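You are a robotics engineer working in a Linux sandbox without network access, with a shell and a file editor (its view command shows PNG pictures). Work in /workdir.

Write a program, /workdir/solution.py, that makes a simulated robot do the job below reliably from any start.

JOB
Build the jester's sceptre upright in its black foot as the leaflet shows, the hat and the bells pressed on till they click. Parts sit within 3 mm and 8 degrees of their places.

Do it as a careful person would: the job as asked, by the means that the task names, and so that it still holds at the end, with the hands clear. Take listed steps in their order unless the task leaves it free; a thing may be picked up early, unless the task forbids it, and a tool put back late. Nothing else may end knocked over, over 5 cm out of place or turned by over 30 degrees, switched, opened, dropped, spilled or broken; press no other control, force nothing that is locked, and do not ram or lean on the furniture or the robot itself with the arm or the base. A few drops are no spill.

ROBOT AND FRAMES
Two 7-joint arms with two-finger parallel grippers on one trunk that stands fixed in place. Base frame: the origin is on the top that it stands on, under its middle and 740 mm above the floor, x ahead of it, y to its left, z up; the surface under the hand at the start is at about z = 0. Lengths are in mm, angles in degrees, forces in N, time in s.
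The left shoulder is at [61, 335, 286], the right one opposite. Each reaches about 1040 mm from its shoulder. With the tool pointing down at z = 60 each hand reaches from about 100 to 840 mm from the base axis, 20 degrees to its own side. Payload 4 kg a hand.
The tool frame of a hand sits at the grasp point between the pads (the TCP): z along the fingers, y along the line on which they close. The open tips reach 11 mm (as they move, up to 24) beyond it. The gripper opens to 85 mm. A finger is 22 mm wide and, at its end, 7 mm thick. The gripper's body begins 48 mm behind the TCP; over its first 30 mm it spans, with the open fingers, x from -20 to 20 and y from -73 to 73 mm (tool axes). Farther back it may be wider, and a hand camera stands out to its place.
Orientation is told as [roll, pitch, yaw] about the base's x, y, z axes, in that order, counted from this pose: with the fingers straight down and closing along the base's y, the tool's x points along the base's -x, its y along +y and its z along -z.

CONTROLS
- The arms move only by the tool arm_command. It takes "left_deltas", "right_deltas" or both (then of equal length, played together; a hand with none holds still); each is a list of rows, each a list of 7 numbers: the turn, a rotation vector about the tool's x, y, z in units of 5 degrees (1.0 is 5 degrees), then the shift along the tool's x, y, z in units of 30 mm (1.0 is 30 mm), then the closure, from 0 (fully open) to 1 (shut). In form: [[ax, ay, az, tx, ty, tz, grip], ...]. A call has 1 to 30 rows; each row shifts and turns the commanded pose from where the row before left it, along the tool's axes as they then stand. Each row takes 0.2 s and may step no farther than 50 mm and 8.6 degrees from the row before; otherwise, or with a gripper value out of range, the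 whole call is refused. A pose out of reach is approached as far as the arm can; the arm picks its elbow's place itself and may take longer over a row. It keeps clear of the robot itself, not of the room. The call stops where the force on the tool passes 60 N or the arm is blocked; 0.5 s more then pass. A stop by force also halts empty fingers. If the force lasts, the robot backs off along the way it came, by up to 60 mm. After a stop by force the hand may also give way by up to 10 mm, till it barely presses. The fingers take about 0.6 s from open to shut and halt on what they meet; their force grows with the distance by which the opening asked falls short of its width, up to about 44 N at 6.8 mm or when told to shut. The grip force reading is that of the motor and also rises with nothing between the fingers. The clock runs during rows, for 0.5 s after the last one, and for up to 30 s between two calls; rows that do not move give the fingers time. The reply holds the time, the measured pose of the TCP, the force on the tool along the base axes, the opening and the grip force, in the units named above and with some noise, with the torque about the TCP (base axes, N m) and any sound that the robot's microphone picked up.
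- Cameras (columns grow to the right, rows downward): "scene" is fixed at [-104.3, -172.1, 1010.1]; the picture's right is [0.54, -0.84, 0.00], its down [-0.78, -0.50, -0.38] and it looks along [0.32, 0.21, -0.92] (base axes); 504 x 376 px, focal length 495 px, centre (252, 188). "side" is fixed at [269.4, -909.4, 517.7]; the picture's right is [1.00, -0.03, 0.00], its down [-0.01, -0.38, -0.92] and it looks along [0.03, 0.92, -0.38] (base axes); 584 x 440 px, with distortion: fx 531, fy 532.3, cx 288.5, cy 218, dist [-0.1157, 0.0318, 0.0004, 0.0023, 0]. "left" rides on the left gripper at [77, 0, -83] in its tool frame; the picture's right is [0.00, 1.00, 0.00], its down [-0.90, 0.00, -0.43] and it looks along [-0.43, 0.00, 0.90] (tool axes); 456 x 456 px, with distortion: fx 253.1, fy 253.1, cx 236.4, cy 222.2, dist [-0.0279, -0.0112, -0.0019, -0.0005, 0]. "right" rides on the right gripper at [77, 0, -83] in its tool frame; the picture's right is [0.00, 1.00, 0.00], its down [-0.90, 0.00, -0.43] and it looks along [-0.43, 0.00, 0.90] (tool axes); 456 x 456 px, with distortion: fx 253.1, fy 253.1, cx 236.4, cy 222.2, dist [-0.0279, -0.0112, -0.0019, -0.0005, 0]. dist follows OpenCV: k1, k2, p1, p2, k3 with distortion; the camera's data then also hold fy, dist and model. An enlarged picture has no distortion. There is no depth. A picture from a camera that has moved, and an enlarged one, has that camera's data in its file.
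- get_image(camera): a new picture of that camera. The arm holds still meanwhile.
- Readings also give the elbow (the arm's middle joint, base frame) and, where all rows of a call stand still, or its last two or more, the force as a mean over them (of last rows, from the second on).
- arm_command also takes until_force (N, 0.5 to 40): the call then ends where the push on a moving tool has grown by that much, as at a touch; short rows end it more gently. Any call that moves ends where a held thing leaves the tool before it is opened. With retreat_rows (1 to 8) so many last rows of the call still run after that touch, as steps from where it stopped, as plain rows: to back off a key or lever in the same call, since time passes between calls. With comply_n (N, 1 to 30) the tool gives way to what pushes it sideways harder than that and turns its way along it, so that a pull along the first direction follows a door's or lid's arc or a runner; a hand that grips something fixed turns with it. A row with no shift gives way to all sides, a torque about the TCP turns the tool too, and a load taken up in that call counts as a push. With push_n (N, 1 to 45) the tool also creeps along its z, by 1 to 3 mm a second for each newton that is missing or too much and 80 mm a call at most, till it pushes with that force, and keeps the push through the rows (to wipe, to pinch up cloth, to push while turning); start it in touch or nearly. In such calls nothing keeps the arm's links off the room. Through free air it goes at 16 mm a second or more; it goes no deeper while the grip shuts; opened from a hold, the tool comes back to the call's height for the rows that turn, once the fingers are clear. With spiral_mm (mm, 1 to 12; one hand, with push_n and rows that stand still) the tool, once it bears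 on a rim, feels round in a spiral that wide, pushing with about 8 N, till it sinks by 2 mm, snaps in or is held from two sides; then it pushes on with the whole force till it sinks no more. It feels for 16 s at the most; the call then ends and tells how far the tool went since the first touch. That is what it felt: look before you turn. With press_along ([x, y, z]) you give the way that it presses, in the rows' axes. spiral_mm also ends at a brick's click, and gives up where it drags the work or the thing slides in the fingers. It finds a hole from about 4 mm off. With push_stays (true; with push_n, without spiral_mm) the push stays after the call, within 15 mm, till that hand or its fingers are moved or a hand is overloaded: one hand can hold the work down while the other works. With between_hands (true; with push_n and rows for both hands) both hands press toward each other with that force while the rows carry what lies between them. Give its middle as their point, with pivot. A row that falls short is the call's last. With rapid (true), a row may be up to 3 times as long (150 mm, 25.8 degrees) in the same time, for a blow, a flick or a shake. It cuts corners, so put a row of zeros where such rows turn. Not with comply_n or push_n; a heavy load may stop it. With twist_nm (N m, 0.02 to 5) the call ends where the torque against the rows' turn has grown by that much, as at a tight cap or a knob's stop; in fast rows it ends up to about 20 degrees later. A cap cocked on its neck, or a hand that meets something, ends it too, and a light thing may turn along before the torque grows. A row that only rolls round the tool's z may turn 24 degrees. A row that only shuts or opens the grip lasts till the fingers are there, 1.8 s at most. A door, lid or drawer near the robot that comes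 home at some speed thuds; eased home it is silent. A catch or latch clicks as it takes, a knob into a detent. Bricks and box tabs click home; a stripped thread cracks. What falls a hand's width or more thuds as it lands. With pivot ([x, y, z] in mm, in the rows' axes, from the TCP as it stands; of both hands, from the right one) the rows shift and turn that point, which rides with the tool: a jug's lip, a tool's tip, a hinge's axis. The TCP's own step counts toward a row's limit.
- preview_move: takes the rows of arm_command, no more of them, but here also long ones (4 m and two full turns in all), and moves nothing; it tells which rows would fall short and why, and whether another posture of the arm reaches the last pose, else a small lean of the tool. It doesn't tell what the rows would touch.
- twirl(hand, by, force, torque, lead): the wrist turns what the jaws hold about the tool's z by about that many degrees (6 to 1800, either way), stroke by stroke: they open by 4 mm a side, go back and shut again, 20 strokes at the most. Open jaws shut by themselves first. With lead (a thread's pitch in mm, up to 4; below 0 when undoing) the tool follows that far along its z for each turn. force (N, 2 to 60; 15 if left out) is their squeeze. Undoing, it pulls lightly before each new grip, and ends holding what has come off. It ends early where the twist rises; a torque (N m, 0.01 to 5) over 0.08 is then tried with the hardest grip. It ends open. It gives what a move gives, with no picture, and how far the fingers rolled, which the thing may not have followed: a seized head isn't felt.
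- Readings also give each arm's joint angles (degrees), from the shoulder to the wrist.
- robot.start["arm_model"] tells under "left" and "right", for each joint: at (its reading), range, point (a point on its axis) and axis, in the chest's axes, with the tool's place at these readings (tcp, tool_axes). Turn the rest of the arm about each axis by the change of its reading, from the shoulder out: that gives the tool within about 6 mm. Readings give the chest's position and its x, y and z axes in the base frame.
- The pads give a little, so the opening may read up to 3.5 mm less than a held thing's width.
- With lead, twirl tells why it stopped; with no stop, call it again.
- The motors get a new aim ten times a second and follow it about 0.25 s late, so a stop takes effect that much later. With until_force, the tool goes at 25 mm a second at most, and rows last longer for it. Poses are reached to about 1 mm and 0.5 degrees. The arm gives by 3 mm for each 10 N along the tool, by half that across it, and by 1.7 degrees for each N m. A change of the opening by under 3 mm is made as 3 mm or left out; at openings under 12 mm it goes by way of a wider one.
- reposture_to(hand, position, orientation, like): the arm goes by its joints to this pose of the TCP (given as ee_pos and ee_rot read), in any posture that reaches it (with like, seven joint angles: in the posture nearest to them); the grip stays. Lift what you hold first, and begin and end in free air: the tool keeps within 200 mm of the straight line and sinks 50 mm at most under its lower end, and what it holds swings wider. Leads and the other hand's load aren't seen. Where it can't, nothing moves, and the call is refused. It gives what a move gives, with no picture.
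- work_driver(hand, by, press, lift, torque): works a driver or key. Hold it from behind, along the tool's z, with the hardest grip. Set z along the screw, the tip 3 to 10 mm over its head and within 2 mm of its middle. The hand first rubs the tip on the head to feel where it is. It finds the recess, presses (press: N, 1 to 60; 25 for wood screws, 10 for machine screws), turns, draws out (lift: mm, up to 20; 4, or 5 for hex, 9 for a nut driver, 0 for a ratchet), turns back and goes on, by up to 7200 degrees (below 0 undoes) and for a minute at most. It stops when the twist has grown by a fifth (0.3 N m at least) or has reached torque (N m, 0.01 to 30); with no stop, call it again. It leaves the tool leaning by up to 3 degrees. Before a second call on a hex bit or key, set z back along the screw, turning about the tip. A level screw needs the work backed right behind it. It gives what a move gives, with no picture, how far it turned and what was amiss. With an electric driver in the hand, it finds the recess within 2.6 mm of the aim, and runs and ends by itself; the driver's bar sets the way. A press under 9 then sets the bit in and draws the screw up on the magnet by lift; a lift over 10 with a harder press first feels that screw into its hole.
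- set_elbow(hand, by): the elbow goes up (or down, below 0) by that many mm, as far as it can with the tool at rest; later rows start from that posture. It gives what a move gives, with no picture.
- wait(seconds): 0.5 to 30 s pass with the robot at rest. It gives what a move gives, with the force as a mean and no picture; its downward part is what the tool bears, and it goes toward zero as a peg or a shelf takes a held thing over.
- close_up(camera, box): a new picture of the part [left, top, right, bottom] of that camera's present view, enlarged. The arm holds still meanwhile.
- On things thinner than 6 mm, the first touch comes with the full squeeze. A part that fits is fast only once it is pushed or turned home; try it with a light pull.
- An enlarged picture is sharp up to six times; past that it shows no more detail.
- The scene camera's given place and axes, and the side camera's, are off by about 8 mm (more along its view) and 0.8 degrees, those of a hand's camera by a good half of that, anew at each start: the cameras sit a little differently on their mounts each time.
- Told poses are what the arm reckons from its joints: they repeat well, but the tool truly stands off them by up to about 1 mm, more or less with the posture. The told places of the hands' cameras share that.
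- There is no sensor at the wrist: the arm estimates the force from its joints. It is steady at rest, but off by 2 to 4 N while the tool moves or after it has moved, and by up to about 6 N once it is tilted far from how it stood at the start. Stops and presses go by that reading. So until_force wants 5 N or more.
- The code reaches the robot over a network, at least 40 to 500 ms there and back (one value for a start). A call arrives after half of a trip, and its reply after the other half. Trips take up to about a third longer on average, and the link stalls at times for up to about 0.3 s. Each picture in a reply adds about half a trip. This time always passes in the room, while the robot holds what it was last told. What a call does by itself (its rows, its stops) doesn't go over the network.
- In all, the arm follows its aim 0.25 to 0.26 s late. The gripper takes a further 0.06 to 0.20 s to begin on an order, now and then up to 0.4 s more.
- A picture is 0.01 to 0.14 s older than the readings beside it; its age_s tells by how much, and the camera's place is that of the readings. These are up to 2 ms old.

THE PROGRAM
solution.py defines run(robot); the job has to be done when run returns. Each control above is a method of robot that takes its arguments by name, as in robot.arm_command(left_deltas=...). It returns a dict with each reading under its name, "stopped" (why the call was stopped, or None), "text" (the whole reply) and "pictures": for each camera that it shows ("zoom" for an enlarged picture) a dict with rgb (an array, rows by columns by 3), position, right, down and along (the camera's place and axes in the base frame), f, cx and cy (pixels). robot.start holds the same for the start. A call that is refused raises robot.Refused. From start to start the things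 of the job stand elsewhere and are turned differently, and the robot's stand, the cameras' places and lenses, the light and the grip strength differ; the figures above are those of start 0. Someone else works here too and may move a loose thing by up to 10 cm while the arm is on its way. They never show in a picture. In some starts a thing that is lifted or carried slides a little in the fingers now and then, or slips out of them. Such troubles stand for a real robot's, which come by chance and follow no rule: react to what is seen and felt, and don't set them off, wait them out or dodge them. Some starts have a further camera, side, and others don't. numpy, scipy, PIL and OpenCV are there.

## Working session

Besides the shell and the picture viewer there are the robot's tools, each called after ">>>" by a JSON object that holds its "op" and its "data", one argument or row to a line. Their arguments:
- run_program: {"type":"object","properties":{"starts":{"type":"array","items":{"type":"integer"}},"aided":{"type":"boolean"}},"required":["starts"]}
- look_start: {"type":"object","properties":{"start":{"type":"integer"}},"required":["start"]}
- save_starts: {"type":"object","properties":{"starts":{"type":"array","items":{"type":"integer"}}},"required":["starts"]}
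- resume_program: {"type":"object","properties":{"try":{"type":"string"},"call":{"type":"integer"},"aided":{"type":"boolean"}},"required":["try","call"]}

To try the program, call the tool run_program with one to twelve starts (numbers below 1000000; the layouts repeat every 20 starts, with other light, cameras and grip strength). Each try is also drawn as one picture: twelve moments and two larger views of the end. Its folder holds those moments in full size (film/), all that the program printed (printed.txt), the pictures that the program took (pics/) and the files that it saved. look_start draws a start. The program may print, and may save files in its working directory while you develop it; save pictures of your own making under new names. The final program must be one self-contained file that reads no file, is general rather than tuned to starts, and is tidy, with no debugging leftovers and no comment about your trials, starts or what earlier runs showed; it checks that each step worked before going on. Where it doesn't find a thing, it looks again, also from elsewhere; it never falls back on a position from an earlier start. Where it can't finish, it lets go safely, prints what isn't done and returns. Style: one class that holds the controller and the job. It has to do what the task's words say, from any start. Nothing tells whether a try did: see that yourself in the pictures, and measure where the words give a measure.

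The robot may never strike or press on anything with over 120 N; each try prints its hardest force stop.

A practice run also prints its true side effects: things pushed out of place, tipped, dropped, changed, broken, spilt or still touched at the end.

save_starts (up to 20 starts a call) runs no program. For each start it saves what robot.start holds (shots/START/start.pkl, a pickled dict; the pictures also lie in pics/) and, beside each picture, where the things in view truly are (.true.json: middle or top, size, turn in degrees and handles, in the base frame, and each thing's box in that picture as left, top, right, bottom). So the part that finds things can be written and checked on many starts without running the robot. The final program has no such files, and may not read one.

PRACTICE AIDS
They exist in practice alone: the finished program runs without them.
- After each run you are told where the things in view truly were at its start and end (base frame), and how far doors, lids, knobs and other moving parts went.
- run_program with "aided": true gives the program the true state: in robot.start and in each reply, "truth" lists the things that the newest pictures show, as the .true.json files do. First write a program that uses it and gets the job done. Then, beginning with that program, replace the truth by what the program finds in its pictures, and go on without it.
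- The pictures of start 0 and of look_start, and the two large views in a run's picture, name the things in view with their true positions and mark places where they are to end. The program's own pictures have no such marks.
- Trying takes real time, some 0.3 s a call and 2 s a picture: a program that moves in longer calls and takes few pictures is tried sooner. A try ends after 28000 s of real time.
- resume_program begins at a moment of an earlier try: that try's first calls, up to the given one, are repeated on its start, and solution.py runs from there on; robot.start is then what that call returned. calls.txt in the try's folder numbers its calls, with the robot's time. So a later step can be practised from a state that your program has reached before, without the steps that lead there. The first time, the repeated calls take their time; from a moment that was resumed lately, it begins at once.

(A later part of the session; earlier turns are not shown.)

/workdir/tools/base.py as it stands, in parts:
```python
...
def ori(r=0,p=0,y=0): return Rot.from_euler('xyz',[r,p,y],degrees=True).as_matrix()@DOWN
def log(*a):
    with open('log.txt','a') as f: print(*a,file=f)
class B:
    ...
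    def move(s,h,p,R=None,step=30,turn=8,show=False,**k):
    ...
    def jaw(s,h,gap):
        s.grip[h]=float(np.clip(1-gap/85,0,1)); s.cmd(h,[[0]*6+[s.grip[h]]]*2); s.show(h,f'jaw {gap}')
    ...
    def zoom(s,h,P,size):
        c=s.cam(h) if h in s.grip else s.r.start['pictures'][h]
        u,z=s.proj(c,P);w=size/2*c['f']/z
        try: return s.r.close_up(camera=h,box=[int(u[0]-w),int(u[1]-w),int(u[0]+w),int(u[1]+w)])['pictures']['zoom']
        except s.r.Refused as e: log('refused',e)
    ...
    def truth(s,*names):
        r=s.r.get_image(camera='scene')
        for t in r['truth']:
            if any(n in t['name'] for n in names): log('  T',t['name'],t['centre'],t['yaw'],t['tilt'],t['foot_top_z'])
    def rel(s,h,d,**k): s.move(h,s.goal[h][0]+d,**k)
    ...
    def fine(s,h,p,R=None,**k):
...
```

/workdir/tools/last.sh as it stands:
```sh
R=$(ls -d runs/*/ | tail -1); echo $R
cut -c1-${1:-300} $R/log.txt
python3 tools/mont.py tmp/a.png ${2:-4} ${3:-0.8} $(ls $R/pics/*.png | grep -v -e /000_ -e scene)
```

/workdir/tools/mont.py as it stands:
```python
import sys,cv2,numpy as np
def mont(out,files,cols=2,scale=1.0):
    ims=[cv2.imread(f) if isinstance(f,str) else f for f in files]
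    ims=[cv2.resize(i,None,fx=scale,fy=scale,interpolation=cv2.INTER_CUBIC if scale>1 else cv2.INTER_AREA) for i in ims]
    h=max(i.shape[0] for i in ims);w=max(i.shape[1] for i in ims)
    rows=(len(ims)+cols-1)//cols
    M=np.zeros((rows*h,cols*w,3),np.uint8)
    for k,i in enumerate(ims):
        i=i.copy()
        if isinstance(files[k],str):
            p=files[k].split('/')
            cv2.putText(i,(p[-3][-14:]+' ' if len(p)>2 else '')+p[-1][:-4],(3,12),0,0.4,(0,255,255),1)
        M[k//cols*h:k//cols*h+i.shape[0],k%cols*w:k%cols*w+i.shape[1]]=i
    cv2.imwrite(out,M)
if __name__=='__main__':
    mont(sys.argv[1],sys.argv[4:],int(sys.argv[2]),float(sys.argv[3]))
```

View /workdir/tmp/a.png

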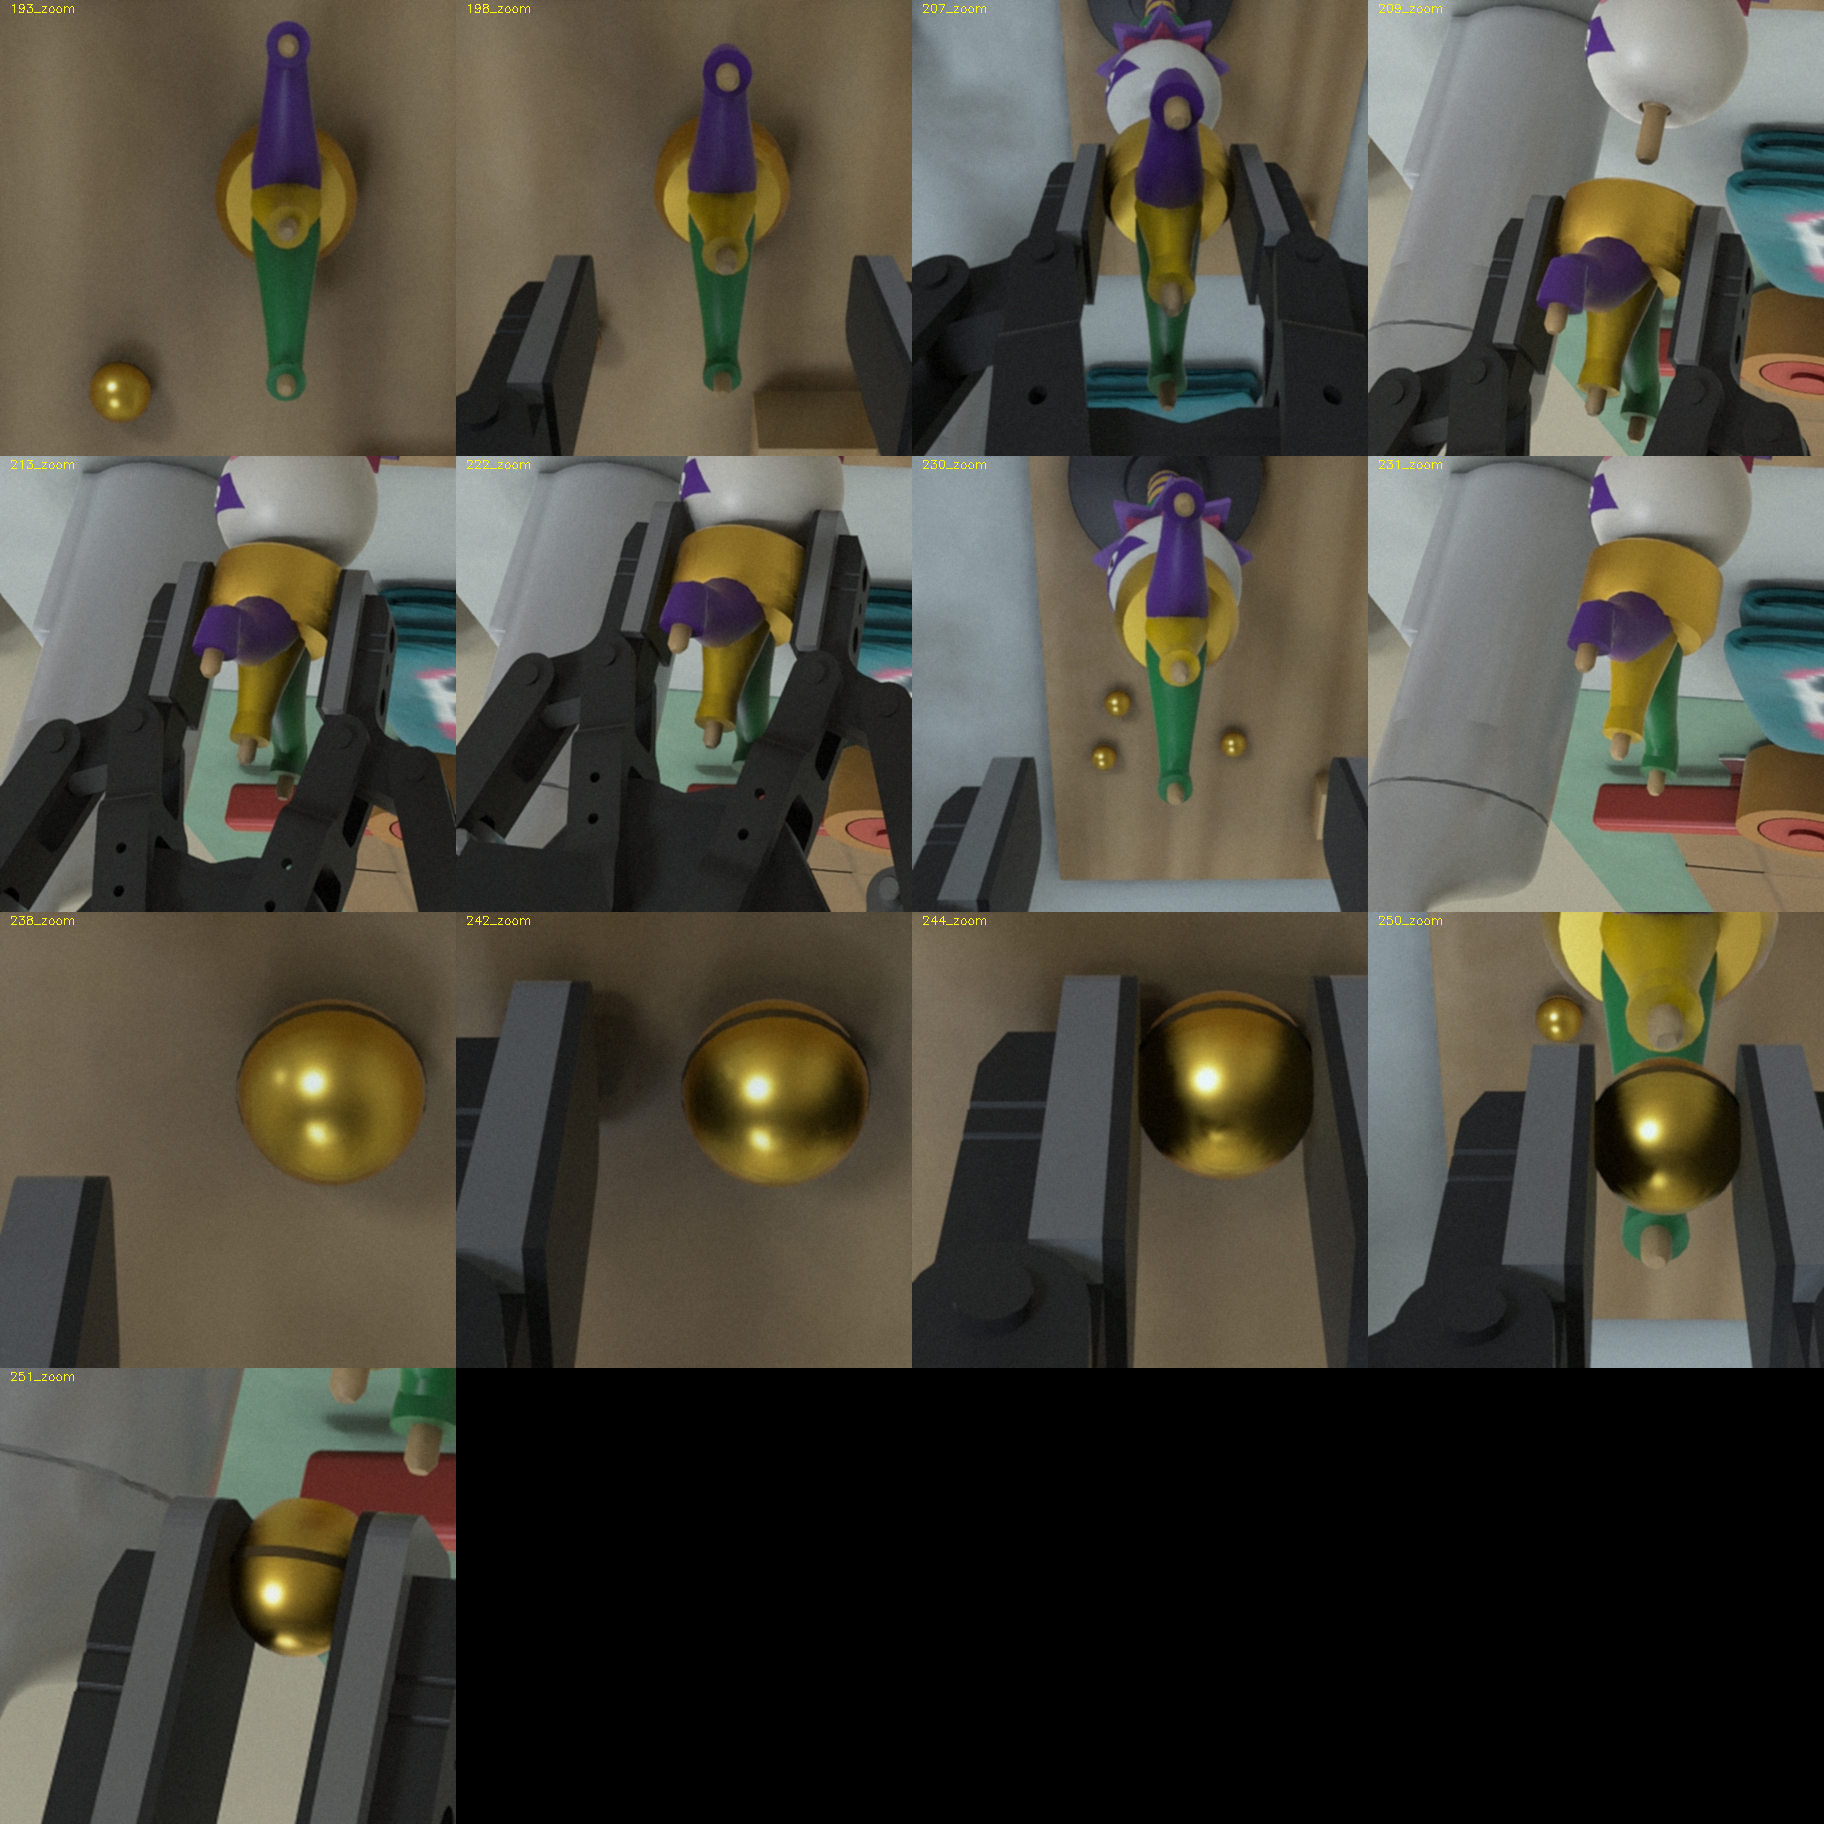

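```bash
cd /workdir; cat tools/base.py - > solution.py <<'E'
def run(robot):
    b=B(robot)
    F=np.array([248,30.]);h='right';R=ori(0,0,-90)
    def press(P):
        b.fine(h,[*P,300],R)
        b.jaw(h,0)
        b.move(h,[*P,260],step=2,until_force=5)
        for i in range(12):
            b.rel(h,[0,0,-1],show=True)
            if 'heard' in b.last['text']:break
        b.truth('bell')
        b.fine(h,[*P,330],R)
        b.zoom('left',[*F,255],110)
    for d in ([0,1.5],[0,-3],[0,-2],[0,-.7]):
        b.fine(h,[*(F+d),292],R)
        b.move(h,[*(F+d),270],step=1,until_force=5)
        b.truth('bell')
    b.jaw(h,32)
    b.fine(h,[*F,320],R)
    b.zoom('left',[*F,260],50)
    press(F)
    for P,dy in (([219,-109],40),([293,-139],-40)):
        b.move(h,[*P,330]);b.jaw(h,32)
        b.fine(h,[*P,70],R)
        b.fine(h,[*P,38],R,step=8)
        b.jaw(h,0)
        b.move(h,[*P,330])
        Q=F+[dy*.017,dy-.5]
        b.fine(h,[*Q,300],R)
        b.zoom(h,[*Q,270],50)
        b.move(h,[*Q,260],step=1.5,until_force=5)
        b.truth('bell')
        for i in range(6):
            b.rel(h,[0,0,-1],show=True)
            if 'heard' in b.last['text']:break
        b.truth('bell')
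        b.jaw(h,32)
        b.fine(h,[*Q,330],R)
        b.zoom('left',[*F,255],110)
E
sed -i "s/if any(n in t\['name'\] for n in names)/if any(n in t['name'] for n in names) and t['centre'][2]!=19/" tools/base.py solution.py
```

```text
(no output)
```

>>> {"op": "resume_program", "data": {
  "try": "007_start6",
  "call": 212,
  "aided": true
}}

```text
start 6: the program ran to its end; ended at 390 s after 100 calls; force stops 0; side effects: none; picture: runs/008_start6/film.png
truly, at the start (base frame, mm): striped stick middle [368.0, -185.0, 117.0], turned -90.0 degrees; green bead middle [203.0, 123.0, 19.0], turned 22.0 degrees; yellow bead middle [224.0, 176.0, 19.0], turned -176.0 degrees; red bead middle [265.0, -58.0, 19.0], turned 166.0 degrees; large lilac ruff middle [358.0, 140.0, 23.0], turned -90.0 degrees; small pink ruff middle [348.0, 230.0, 23.0], turned -90.0 degrees; jester head middle [348.0, 3.0, 30.0], turned 88.0 degrees; jester hat middle [338.0, -85.0, 36.0], turned -90.0 degrees; gold bell middle [219.0, -109.0, 19.0], turned 38.0 degrees; gold bell middle [293.0, -139.0, 19.0], turned 178.0 degrees; gold bell middle [209.0, -149.0, 19.0], turned 95.0 degrees; sceptre leaflet middle [549.0, -6.0, 133.0], turned -87.0 degrees; sceptre work board middle [293.0, 30.0, 18.0], turned -90.0 degrees; iron foot middle [248.0, 30.0, 26.0], turned -90.0 degrees; teal painting t-shirt middle [520.0, -464.0, 36.0], its own corners (two of the hem, then the upper outer ends) [[599.0, -460.0, 5.0], [527.0, -468.0, 5.0], [471.0, -366.0, 5.0], [575.0, -541.0, 5.0]], the middle of its top edge [436.0, -441.0, 9.0], 20% lying open; shirt basket middle [523.0, -455.0, 45.0], turned 90.0 degrees
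truly, at the end (base frame, mm): striped stick middle [248.0, 30.0, 123.0], turned -90.0 degrees; green bead middle [249.0, 30.0, 119.0], turned 26.0 degrees; yellow bead middle [249.0, 30.0, 134.0], turned -166.0 degrees; red bead middle [248.0, 30.0, 150.0], turned -41.0 degrees; large lilac ruff middle [249.0, 30.0, 162.0], turned -89.0 degrees; small pink ruff middle [249.0, 30.0, 169.0], turned -89.0 degrees; jester head middle [249.0, 30.0, 191.0], turned -86.0 degrees; jester hat middle [248.0, 30.0, 236.0], turned -91.0 degrees; gold bell middle [249.0, 70.0, 259.0], turned 38.0 degrees; gold bell middle [248.0, -10.0, 259.0], turned 178.0 degrees; gold bell middle [248.0, 30.0, 263.0], turned 95.0 degrees; iron foot middle [248.0, 30.0, 26.0], turned -90.0 degrees; sceptre work board middle [293.0, 30.0, 18.0], turned -90.0 degrees; sceptre leaflet middle [549.0, -6.0, 133.0], turned -87.0 degrees
```

```bash
cd /workdir; bash tools/last.sh 220 3 0.8; tail -2 $(ls -d runs/*/ | tail -1)calls.txt
```

```text
runs/008_start6/
move [248.   31.5 270. ] [248.4, 32.2, 286.6] [0.0, 0.1, -90.0] F [0.5, 0.9, 0.5] gap 16.8 23.8 stopped in row 9 (right hand): touch
  T gold bell [248.0, 33.0, 268.0] 95.0 0 [260.0, 276.0]
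move [248.  27. 270.] [248.0, 27.6, 286.8] [0.2, -0.4, -90.0] F [1.2, 1.2, 0.1] gap 16.8 23.3 stopped in row 10 (right hand): touch
  T gold bell [248.0, 28.0, 268.0] 95.0 0 [260.0, 276.0]
move [248.  28. 270.] [248.2, 27.8, 282.6] [0.1, 0.1, -90.0] F [1.4, 1.0, 0.2] gap 16.8 24.0 stopped in row 11 (right hand): touch
  T gold bell [248.0, 29.0, 264.0] 95.0 0 [256.0, 272.0]
move [248.   29.3 270. ] [247.6, 29.0, 282.6] [0.1, 0.1, -90.0] F [1.4, 0.7, 1.0] gap 16.8 23.5 stopped in row 11 (right hand): touch
  T gold bell [247.0, 30.0, 264.0] 95.0 0 [256.0, 272.0]
jaw 32 [247.5, 29.1, 282.5] [0.1, 0.1, -90.0] F [1.3, 0.5, 0.5] gap 31.6 0.0
jaw 0 [248.2, 30.0, 300.6] [-0.4, -0.1, -90.0] F [-1.3, 2.1, 0.0] gap 0.0 19.3
move [248.  30. 260.] [248.6, 30.5, 296.1] [-0.4, -0.1, -90.0] F [-2.5, 1.9, 1.4] gap 0.0 19.3 stopped in row 5 (right hand): touch
move [248.   30.  295.1] [247.8, 30.3, 295.9] [-0.4, -0.1, -90.0] F [-2.2, 2.0, 2.5] gap 0.0 19.0
move [248.   30.  294.1] [248.1, 30.3, 295.8] [-0.3, 0.0, -90.0] F [-2.1, 1.5, 4.2] gap 0.0 13.8
move [248.   30.  293.1] [248.2, 30.8, 295.9] [-0.3, 0.0, -90.0] F [-1.9, 1.3, 6.6] gap 0.0 13.6
move [248.   30.  292.1] [248.6, 30.8, 295.8] [-0.2, 0.1, -90.0] F [-2.0, 1.1, 8.5] gap 0.0 14.3
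move [248.   30.  291.1] [248.0, 30.7, 295.7] [-0.2, 0.1, -90.0] F [-1.1, 1.6, 10.5] gap 0.0 14.2
move [248.   30.  290.1] [248.4, 30.9, 295.4] [-0.1, 0.2, -90.0] F [-1.4, 1.2, 11.7] gap 0.0 14.0
move [248.   30.  289.1] [248.2, 31.0, 295.0] [-0.2, 0.2, -90.0] F [-1.6, 1.5, 11.8] gap 0.0 14.0
move [248.   30.  288.1] [247.8, 30.9, 294.3] [-0.1, 0.2, -90.0] F [-1.3, 1.7, 13.1] gap 0.0 14.9 heard: snap
  T gold bell [248.0, 31.0, 263.0] 95.0 0 [255.0, 271.0]
jaw 32 [218.6, -108.9, 329.9] [-0.1, 0.0, -90.0] F [-0.2, 0.9, -0.2] gap 31.9 0.1
jaw 0 [219.1, -109.2, 37.9] [-0.1, 0.0, -90.1] F [1.5, 0.4, 0.1] gap 16.8 24.1
move [248.7  69.5 260. ] [249.2, 70.3, 278.4] [0.3, 0.1, -90.0] F [0.9, 2.1, 0.6] gap 16.8 23.6 stopped in row 17 (right hand): touch
  T gold bell [249.0, 71.0, 259.0] 38.0 1 [251.0, 267.0]
  T gold bell [248.0, 31.0, 263.0] 95.0 0 [255.0, 271.0]
move [248.7  69.5 277.4] [248.8, 70.0, 278.3] [0.3, 0.1, -90.0] F [1.1, 2.7, 1.8] gap 16.8 24.1
move [248.7  69.5 276.4] [248.9, 69.8, 278.3] [0.3, 0.2, -90.0] F [0.9, 2.9, 4.4] gap 16.8 24.4
move [248.7  69.5 275.4] [248.8, 70.5, 278.1] [0.4, 0.2, -90.0] F [0.7, 2.6, 5.6] gap 16.8 23.8
move [248.7  69.5 274.4] [249.0, 70.7, 278.0] [0.4, 0.3, -90.0] F [0.9, 3.0, 8.0] gap 16.8 24.1
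move [248.7  69.5 273.4] [249.3, 71.4, 277.7] [0.4, 0.4, -90.0] F [0.9, 3.0, 9.2] gap 16.8 23.3
move [248.7  69.5 272.4] [249.2, 71.4, 277.7] [0.4, 0.4, -90.0] F [0.7, 2.9, 9.2] gap 16.8 24.0
  T gold bell [249.0, 72.0, 258.0] 38.0 1 [251.0, 266.0]
  T gold bell [249.0, 32.0, 263.0] 95.0 1 [255.0, 271.0]
jaw 32 [249.2, 71.3, 277.9] [0.4, 0.3, -90.0] F [1.2, 1.7, -0.8] gap 31.6 0.0
jaw 32 [292.5, -139.1, 329.7] [0.1, -0.1, -90.0] F [0.1, 0.2, 0.5] gap 31.6 0.0
jaw 0 [293.2, -139.8, 38.1] [0.1, 0.2, -90.1] F [1.1, 1.6, 0.4] gap 16.8 23.9
move [247.3 -10.5 260. ] [248.2, -10.7, 278.3] [0.0, 0.2, -90.0] F [-0.6, -0.2, 0.5] gap 16.8 23.6 stopped in row 18 (right hand): touch
  T gold bell [249.0, 69.0, 259.0] 38.0 0 [251.0, 267.0]
  T gold bell [248.0, -11.0, 259.0] 178.0 0 [251.0, 267.0]
  T gold bell [249.0, 29.0, 263.0] 95.0 0 [255.0, 271.0]
move [247.3 -10.5 277.3] [248.2, -10.7, 278.2] [0.0, 0.2, -90.0] F [-0.8, -0.3, 1.9] gap 16.8 23.3
move [247.3 -10.5 276.3] [248.0, -11.1, 278.0] [0.1, 0.3, -90.0] F [-1.1, -0.4, 4.0] gap 16.8 24.2
move [247.3 -10.5 275.3] [248.3, -10.7, 278.0] [0.1, 0.3, -90.0] F [-1.3, -0.9, 6.0] gap 16.8 23.6
move [247.3 -10.5 274.3] [248.2, -11.5, 277.6] [0.2, 0.3, -90.0] F [-1.1, -1.1, 8.3] gap 16.8 23.3
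move [247.3 -10.5 273.3] [248.5, -11.1, 277.6] [0.2, 0.3, -90.0] F [-1.1, -1.0, 8.3] gap 16.8 23.9
move [247.3 -10.5 272.3] [248.6, -11.2, 277.6] [0.2, 0.3, -90.0] F [-1.3, -2.5, 12.4] gap 16.8 23.9
  T gold bell [250.0, 68.0, 259.0] 38.0 1 [252.0, 267.0]
  T gold bell [249.0, -11.0, 258.0] 178.0 0 [251.0, 266.0]
  T gold bell [249.0, 28.0, 263.0] 95.0 1 [255.0, 271.0]
jaw 32 [248.6, -11.1, 277.8] [0.2, 0.3, -90.1] F [-0.3, -0.2, -0.1] gap 31.6 0.0
311 390.0 s arm_command
312 390.1 s close_up
```

View /workdir/tmp/a.png

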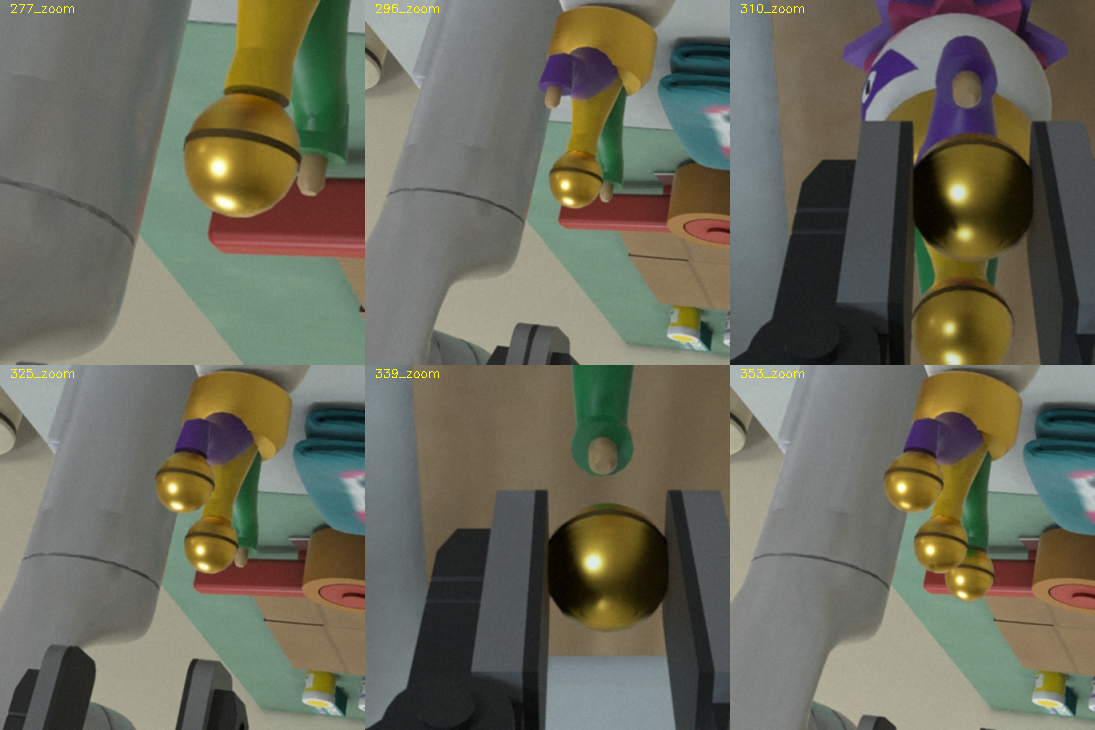

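```bash
cd /workdir
cat > tmp/k.py <<'E'
import sys;sys.path.insert(0,'tools')
from base import *
def fk(m,q):
    R=np.eye(3);t=np.zeros(3);P=[];A=[]
    for i in range(7):
        a=np.array(m['axis'][i]);p=np.array(m['point'][i])
        P.append(R@p+t);A.append(R@a)
        Q=Rot.from_rotvec(a*np.radians(q[i]-m['at'][i])).as_matrix()
        t=t+R@(p-Q@p);R=R@Q
    c=np.array([0,0,285.8])
    return R@m['tcp']+t+c,R@np.array(m['tool_axes']).T,np.array(P)+c,np.array(A)
def go(m,q,p,R,mode):
    q=np.array(q,float);p0,R0,P0,_=fk(m,q);rv=Rot.from_matrix(R@R0.T).as_rotvec()
    for s in np.linspace(0,1,30)[1:]:
        for it in range(2):
            a,Q,P,A=fk(m,q)
            e=np.r_[(p0+(p-p0)*s-a)/300,Rot.from_matrix(Rot.from_rotvec(rv*s).as_matrix()@R0@Q.T).as_rotvec()]
            J=np.r_[np.cross(A,a-P).T/300,A.T]
            q+=np.degrees(J.T@np.linalg.solve(J@J.T+1e-5*np.eye(6),e))
    return q
import re,ast
for run,st in(('004_start0',0),('005_start6',6)):
    S=pickle.load(open(f'shots/{st}/start.pkl','rb'))
    Q={h:S[h+'_joint angles'] for h in('left','right')}
    for l in open(f'runs/{run}/printed.txt'):
        m=re.search(r' t [\d.]+ (\[.*?\]) (\[.*?\]).* q (\[.*?\])',l)
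        if not m:continue
        p,r,q=[np.array(ast.literal_eval(x)) for x in m.groups()]
        h=min(Q,key=lambda h:np.linalg.norm(fk(S['arm_model'][h],q)[0]-p));M=S['arm_model'][h]
        if np.abs(q-Q[h]).max()>12 and l.startswith('move'):
            g=go(M,Q[h],p,ori(*r),0)
            print(h[0],p.round(),(fk(M,q)[0]-p).round(1),q.round(),(g-q).round(),fk(M,q)[2][3].round())
        Q[h]=q
E
python3 tmp/k.py
```

```text
l [380.  59. 330.] [-0.1 -0.   0.1] [ 17.  18. -33.  84.  10.  81. 130.] [ 0. -0.  0.  0. -0. -0.  0.] [183. 300. 687.]
l [300. 250. 330.] [-0.1  0.1 -0.1] [ -6.  -8. -20. 109.  -3.  78. 166.] [ 0.  0.  0. -0.  0.  0. -0.] [  1. 330. 702.]
r [ 400. -300.  349.] [-0.2  0.2 -0. ] [  76.   10.   84.   96.  -10.   82. -171.] [-3. -2. -6. -0.  2. -1. -3.] [  89. -259.  700.]
r [ 340. -230.  247.] [-0.5  0.1 -0. ] [ 108.   29.  118.  124.  -31.   64. -157.] [ 11. -11.  -0.  -0.  11.  -7. -15.] [   9. -125.  650.]
r [300. -99. 301.] [ 0.1 -0.1  0.2] [ 105.   46.  116.  105.  -41.   98. -165.] [  5. -10.  -8.   0.   7.  -9. -11.] [ -4. -27. 571.]
r [ 362. -135.  134.] [ 0.4 -0.2  0.2] [  65.   60.   79.   98.  -49.  100. -154.] [ 0.  0.  1.  0. -0.  0.  0.] [225.  -2. 492.]
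r [344.  32. 160.] [ 0.4 -0.4  0.1] [  77.   69.   89.   80.  -67.  118. -176.] [ -1.  -7. -11.  -0.   7.  -9.  -4.] [163.  51. 433.]
l [329. 331. 330.] [ 0.2 -0.3 -0.2] [-20.  -5. -17. 107.  -2.  78. 123.] [-0. -0. -0. -0.  0.  0. -0.] [ 21. 322. 705.]
r [ 300. -100.  331.] [-0.3  0.1 -0.2] [  1.   7. -48.  97.   5.  78.  41.] [-1.  0. -1. -0.  0.  0. -0.] [ 105. -337.  704.]
r [249. -50. 330.] [ 0.  -0.3 -0. ] [ 11.   8. -51.  97.   7.  78.  27.] [-0.  0. -0. -0.  0. -0. -0.] [ 117. -327.  703.]
r [274. 121. 150.] [-0.9 -0.2 -0.2] [ 40.  41. -41.  88.  29.  62.   1.] [ 0. -0.  1. -0. -0. -0.  0.] [ 273. -157.  605.]
r [275. 120.  42.] [-0.1  0.3  0.4] [ 57.  45. -12.  94.  12.  42.  15.] [ 0.  0.  0.  0. -0. -0.  0.] [226. -85. 585.]
r [275. 120. 301.] [ 0.4 -0.2 -0.5] [ 54.  28. -17.  72.   8.  81.  19.] [ 0. -0.  1.  0. -0. -0.  0.] [ 179. -175.  659.]
r [ 368. -186.  300.] [-0.   0.4  0.6] [ 18.   6.  -8. 102.   1.  72.  64.] [ 1. -0.  1.  0. -0. -0.  0.] [ 101. -322.  705.]
r [ 369. -185.  184.] [-0.5 -0.   0.2] [ 18.  14.  -8. 116.   2.  50.  62.] [ 0.  0.  0. -0. -0.  0.  0.] [ 158. -303.  694.]
r [247.  30. 254.] [-0.5 -0.2  0.1] [ 49.  17. -18.  97.   5.  67.  22.] [-2.  0. -3. -0.  1.  0. -1.] [ 145. -241.  688.]
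```

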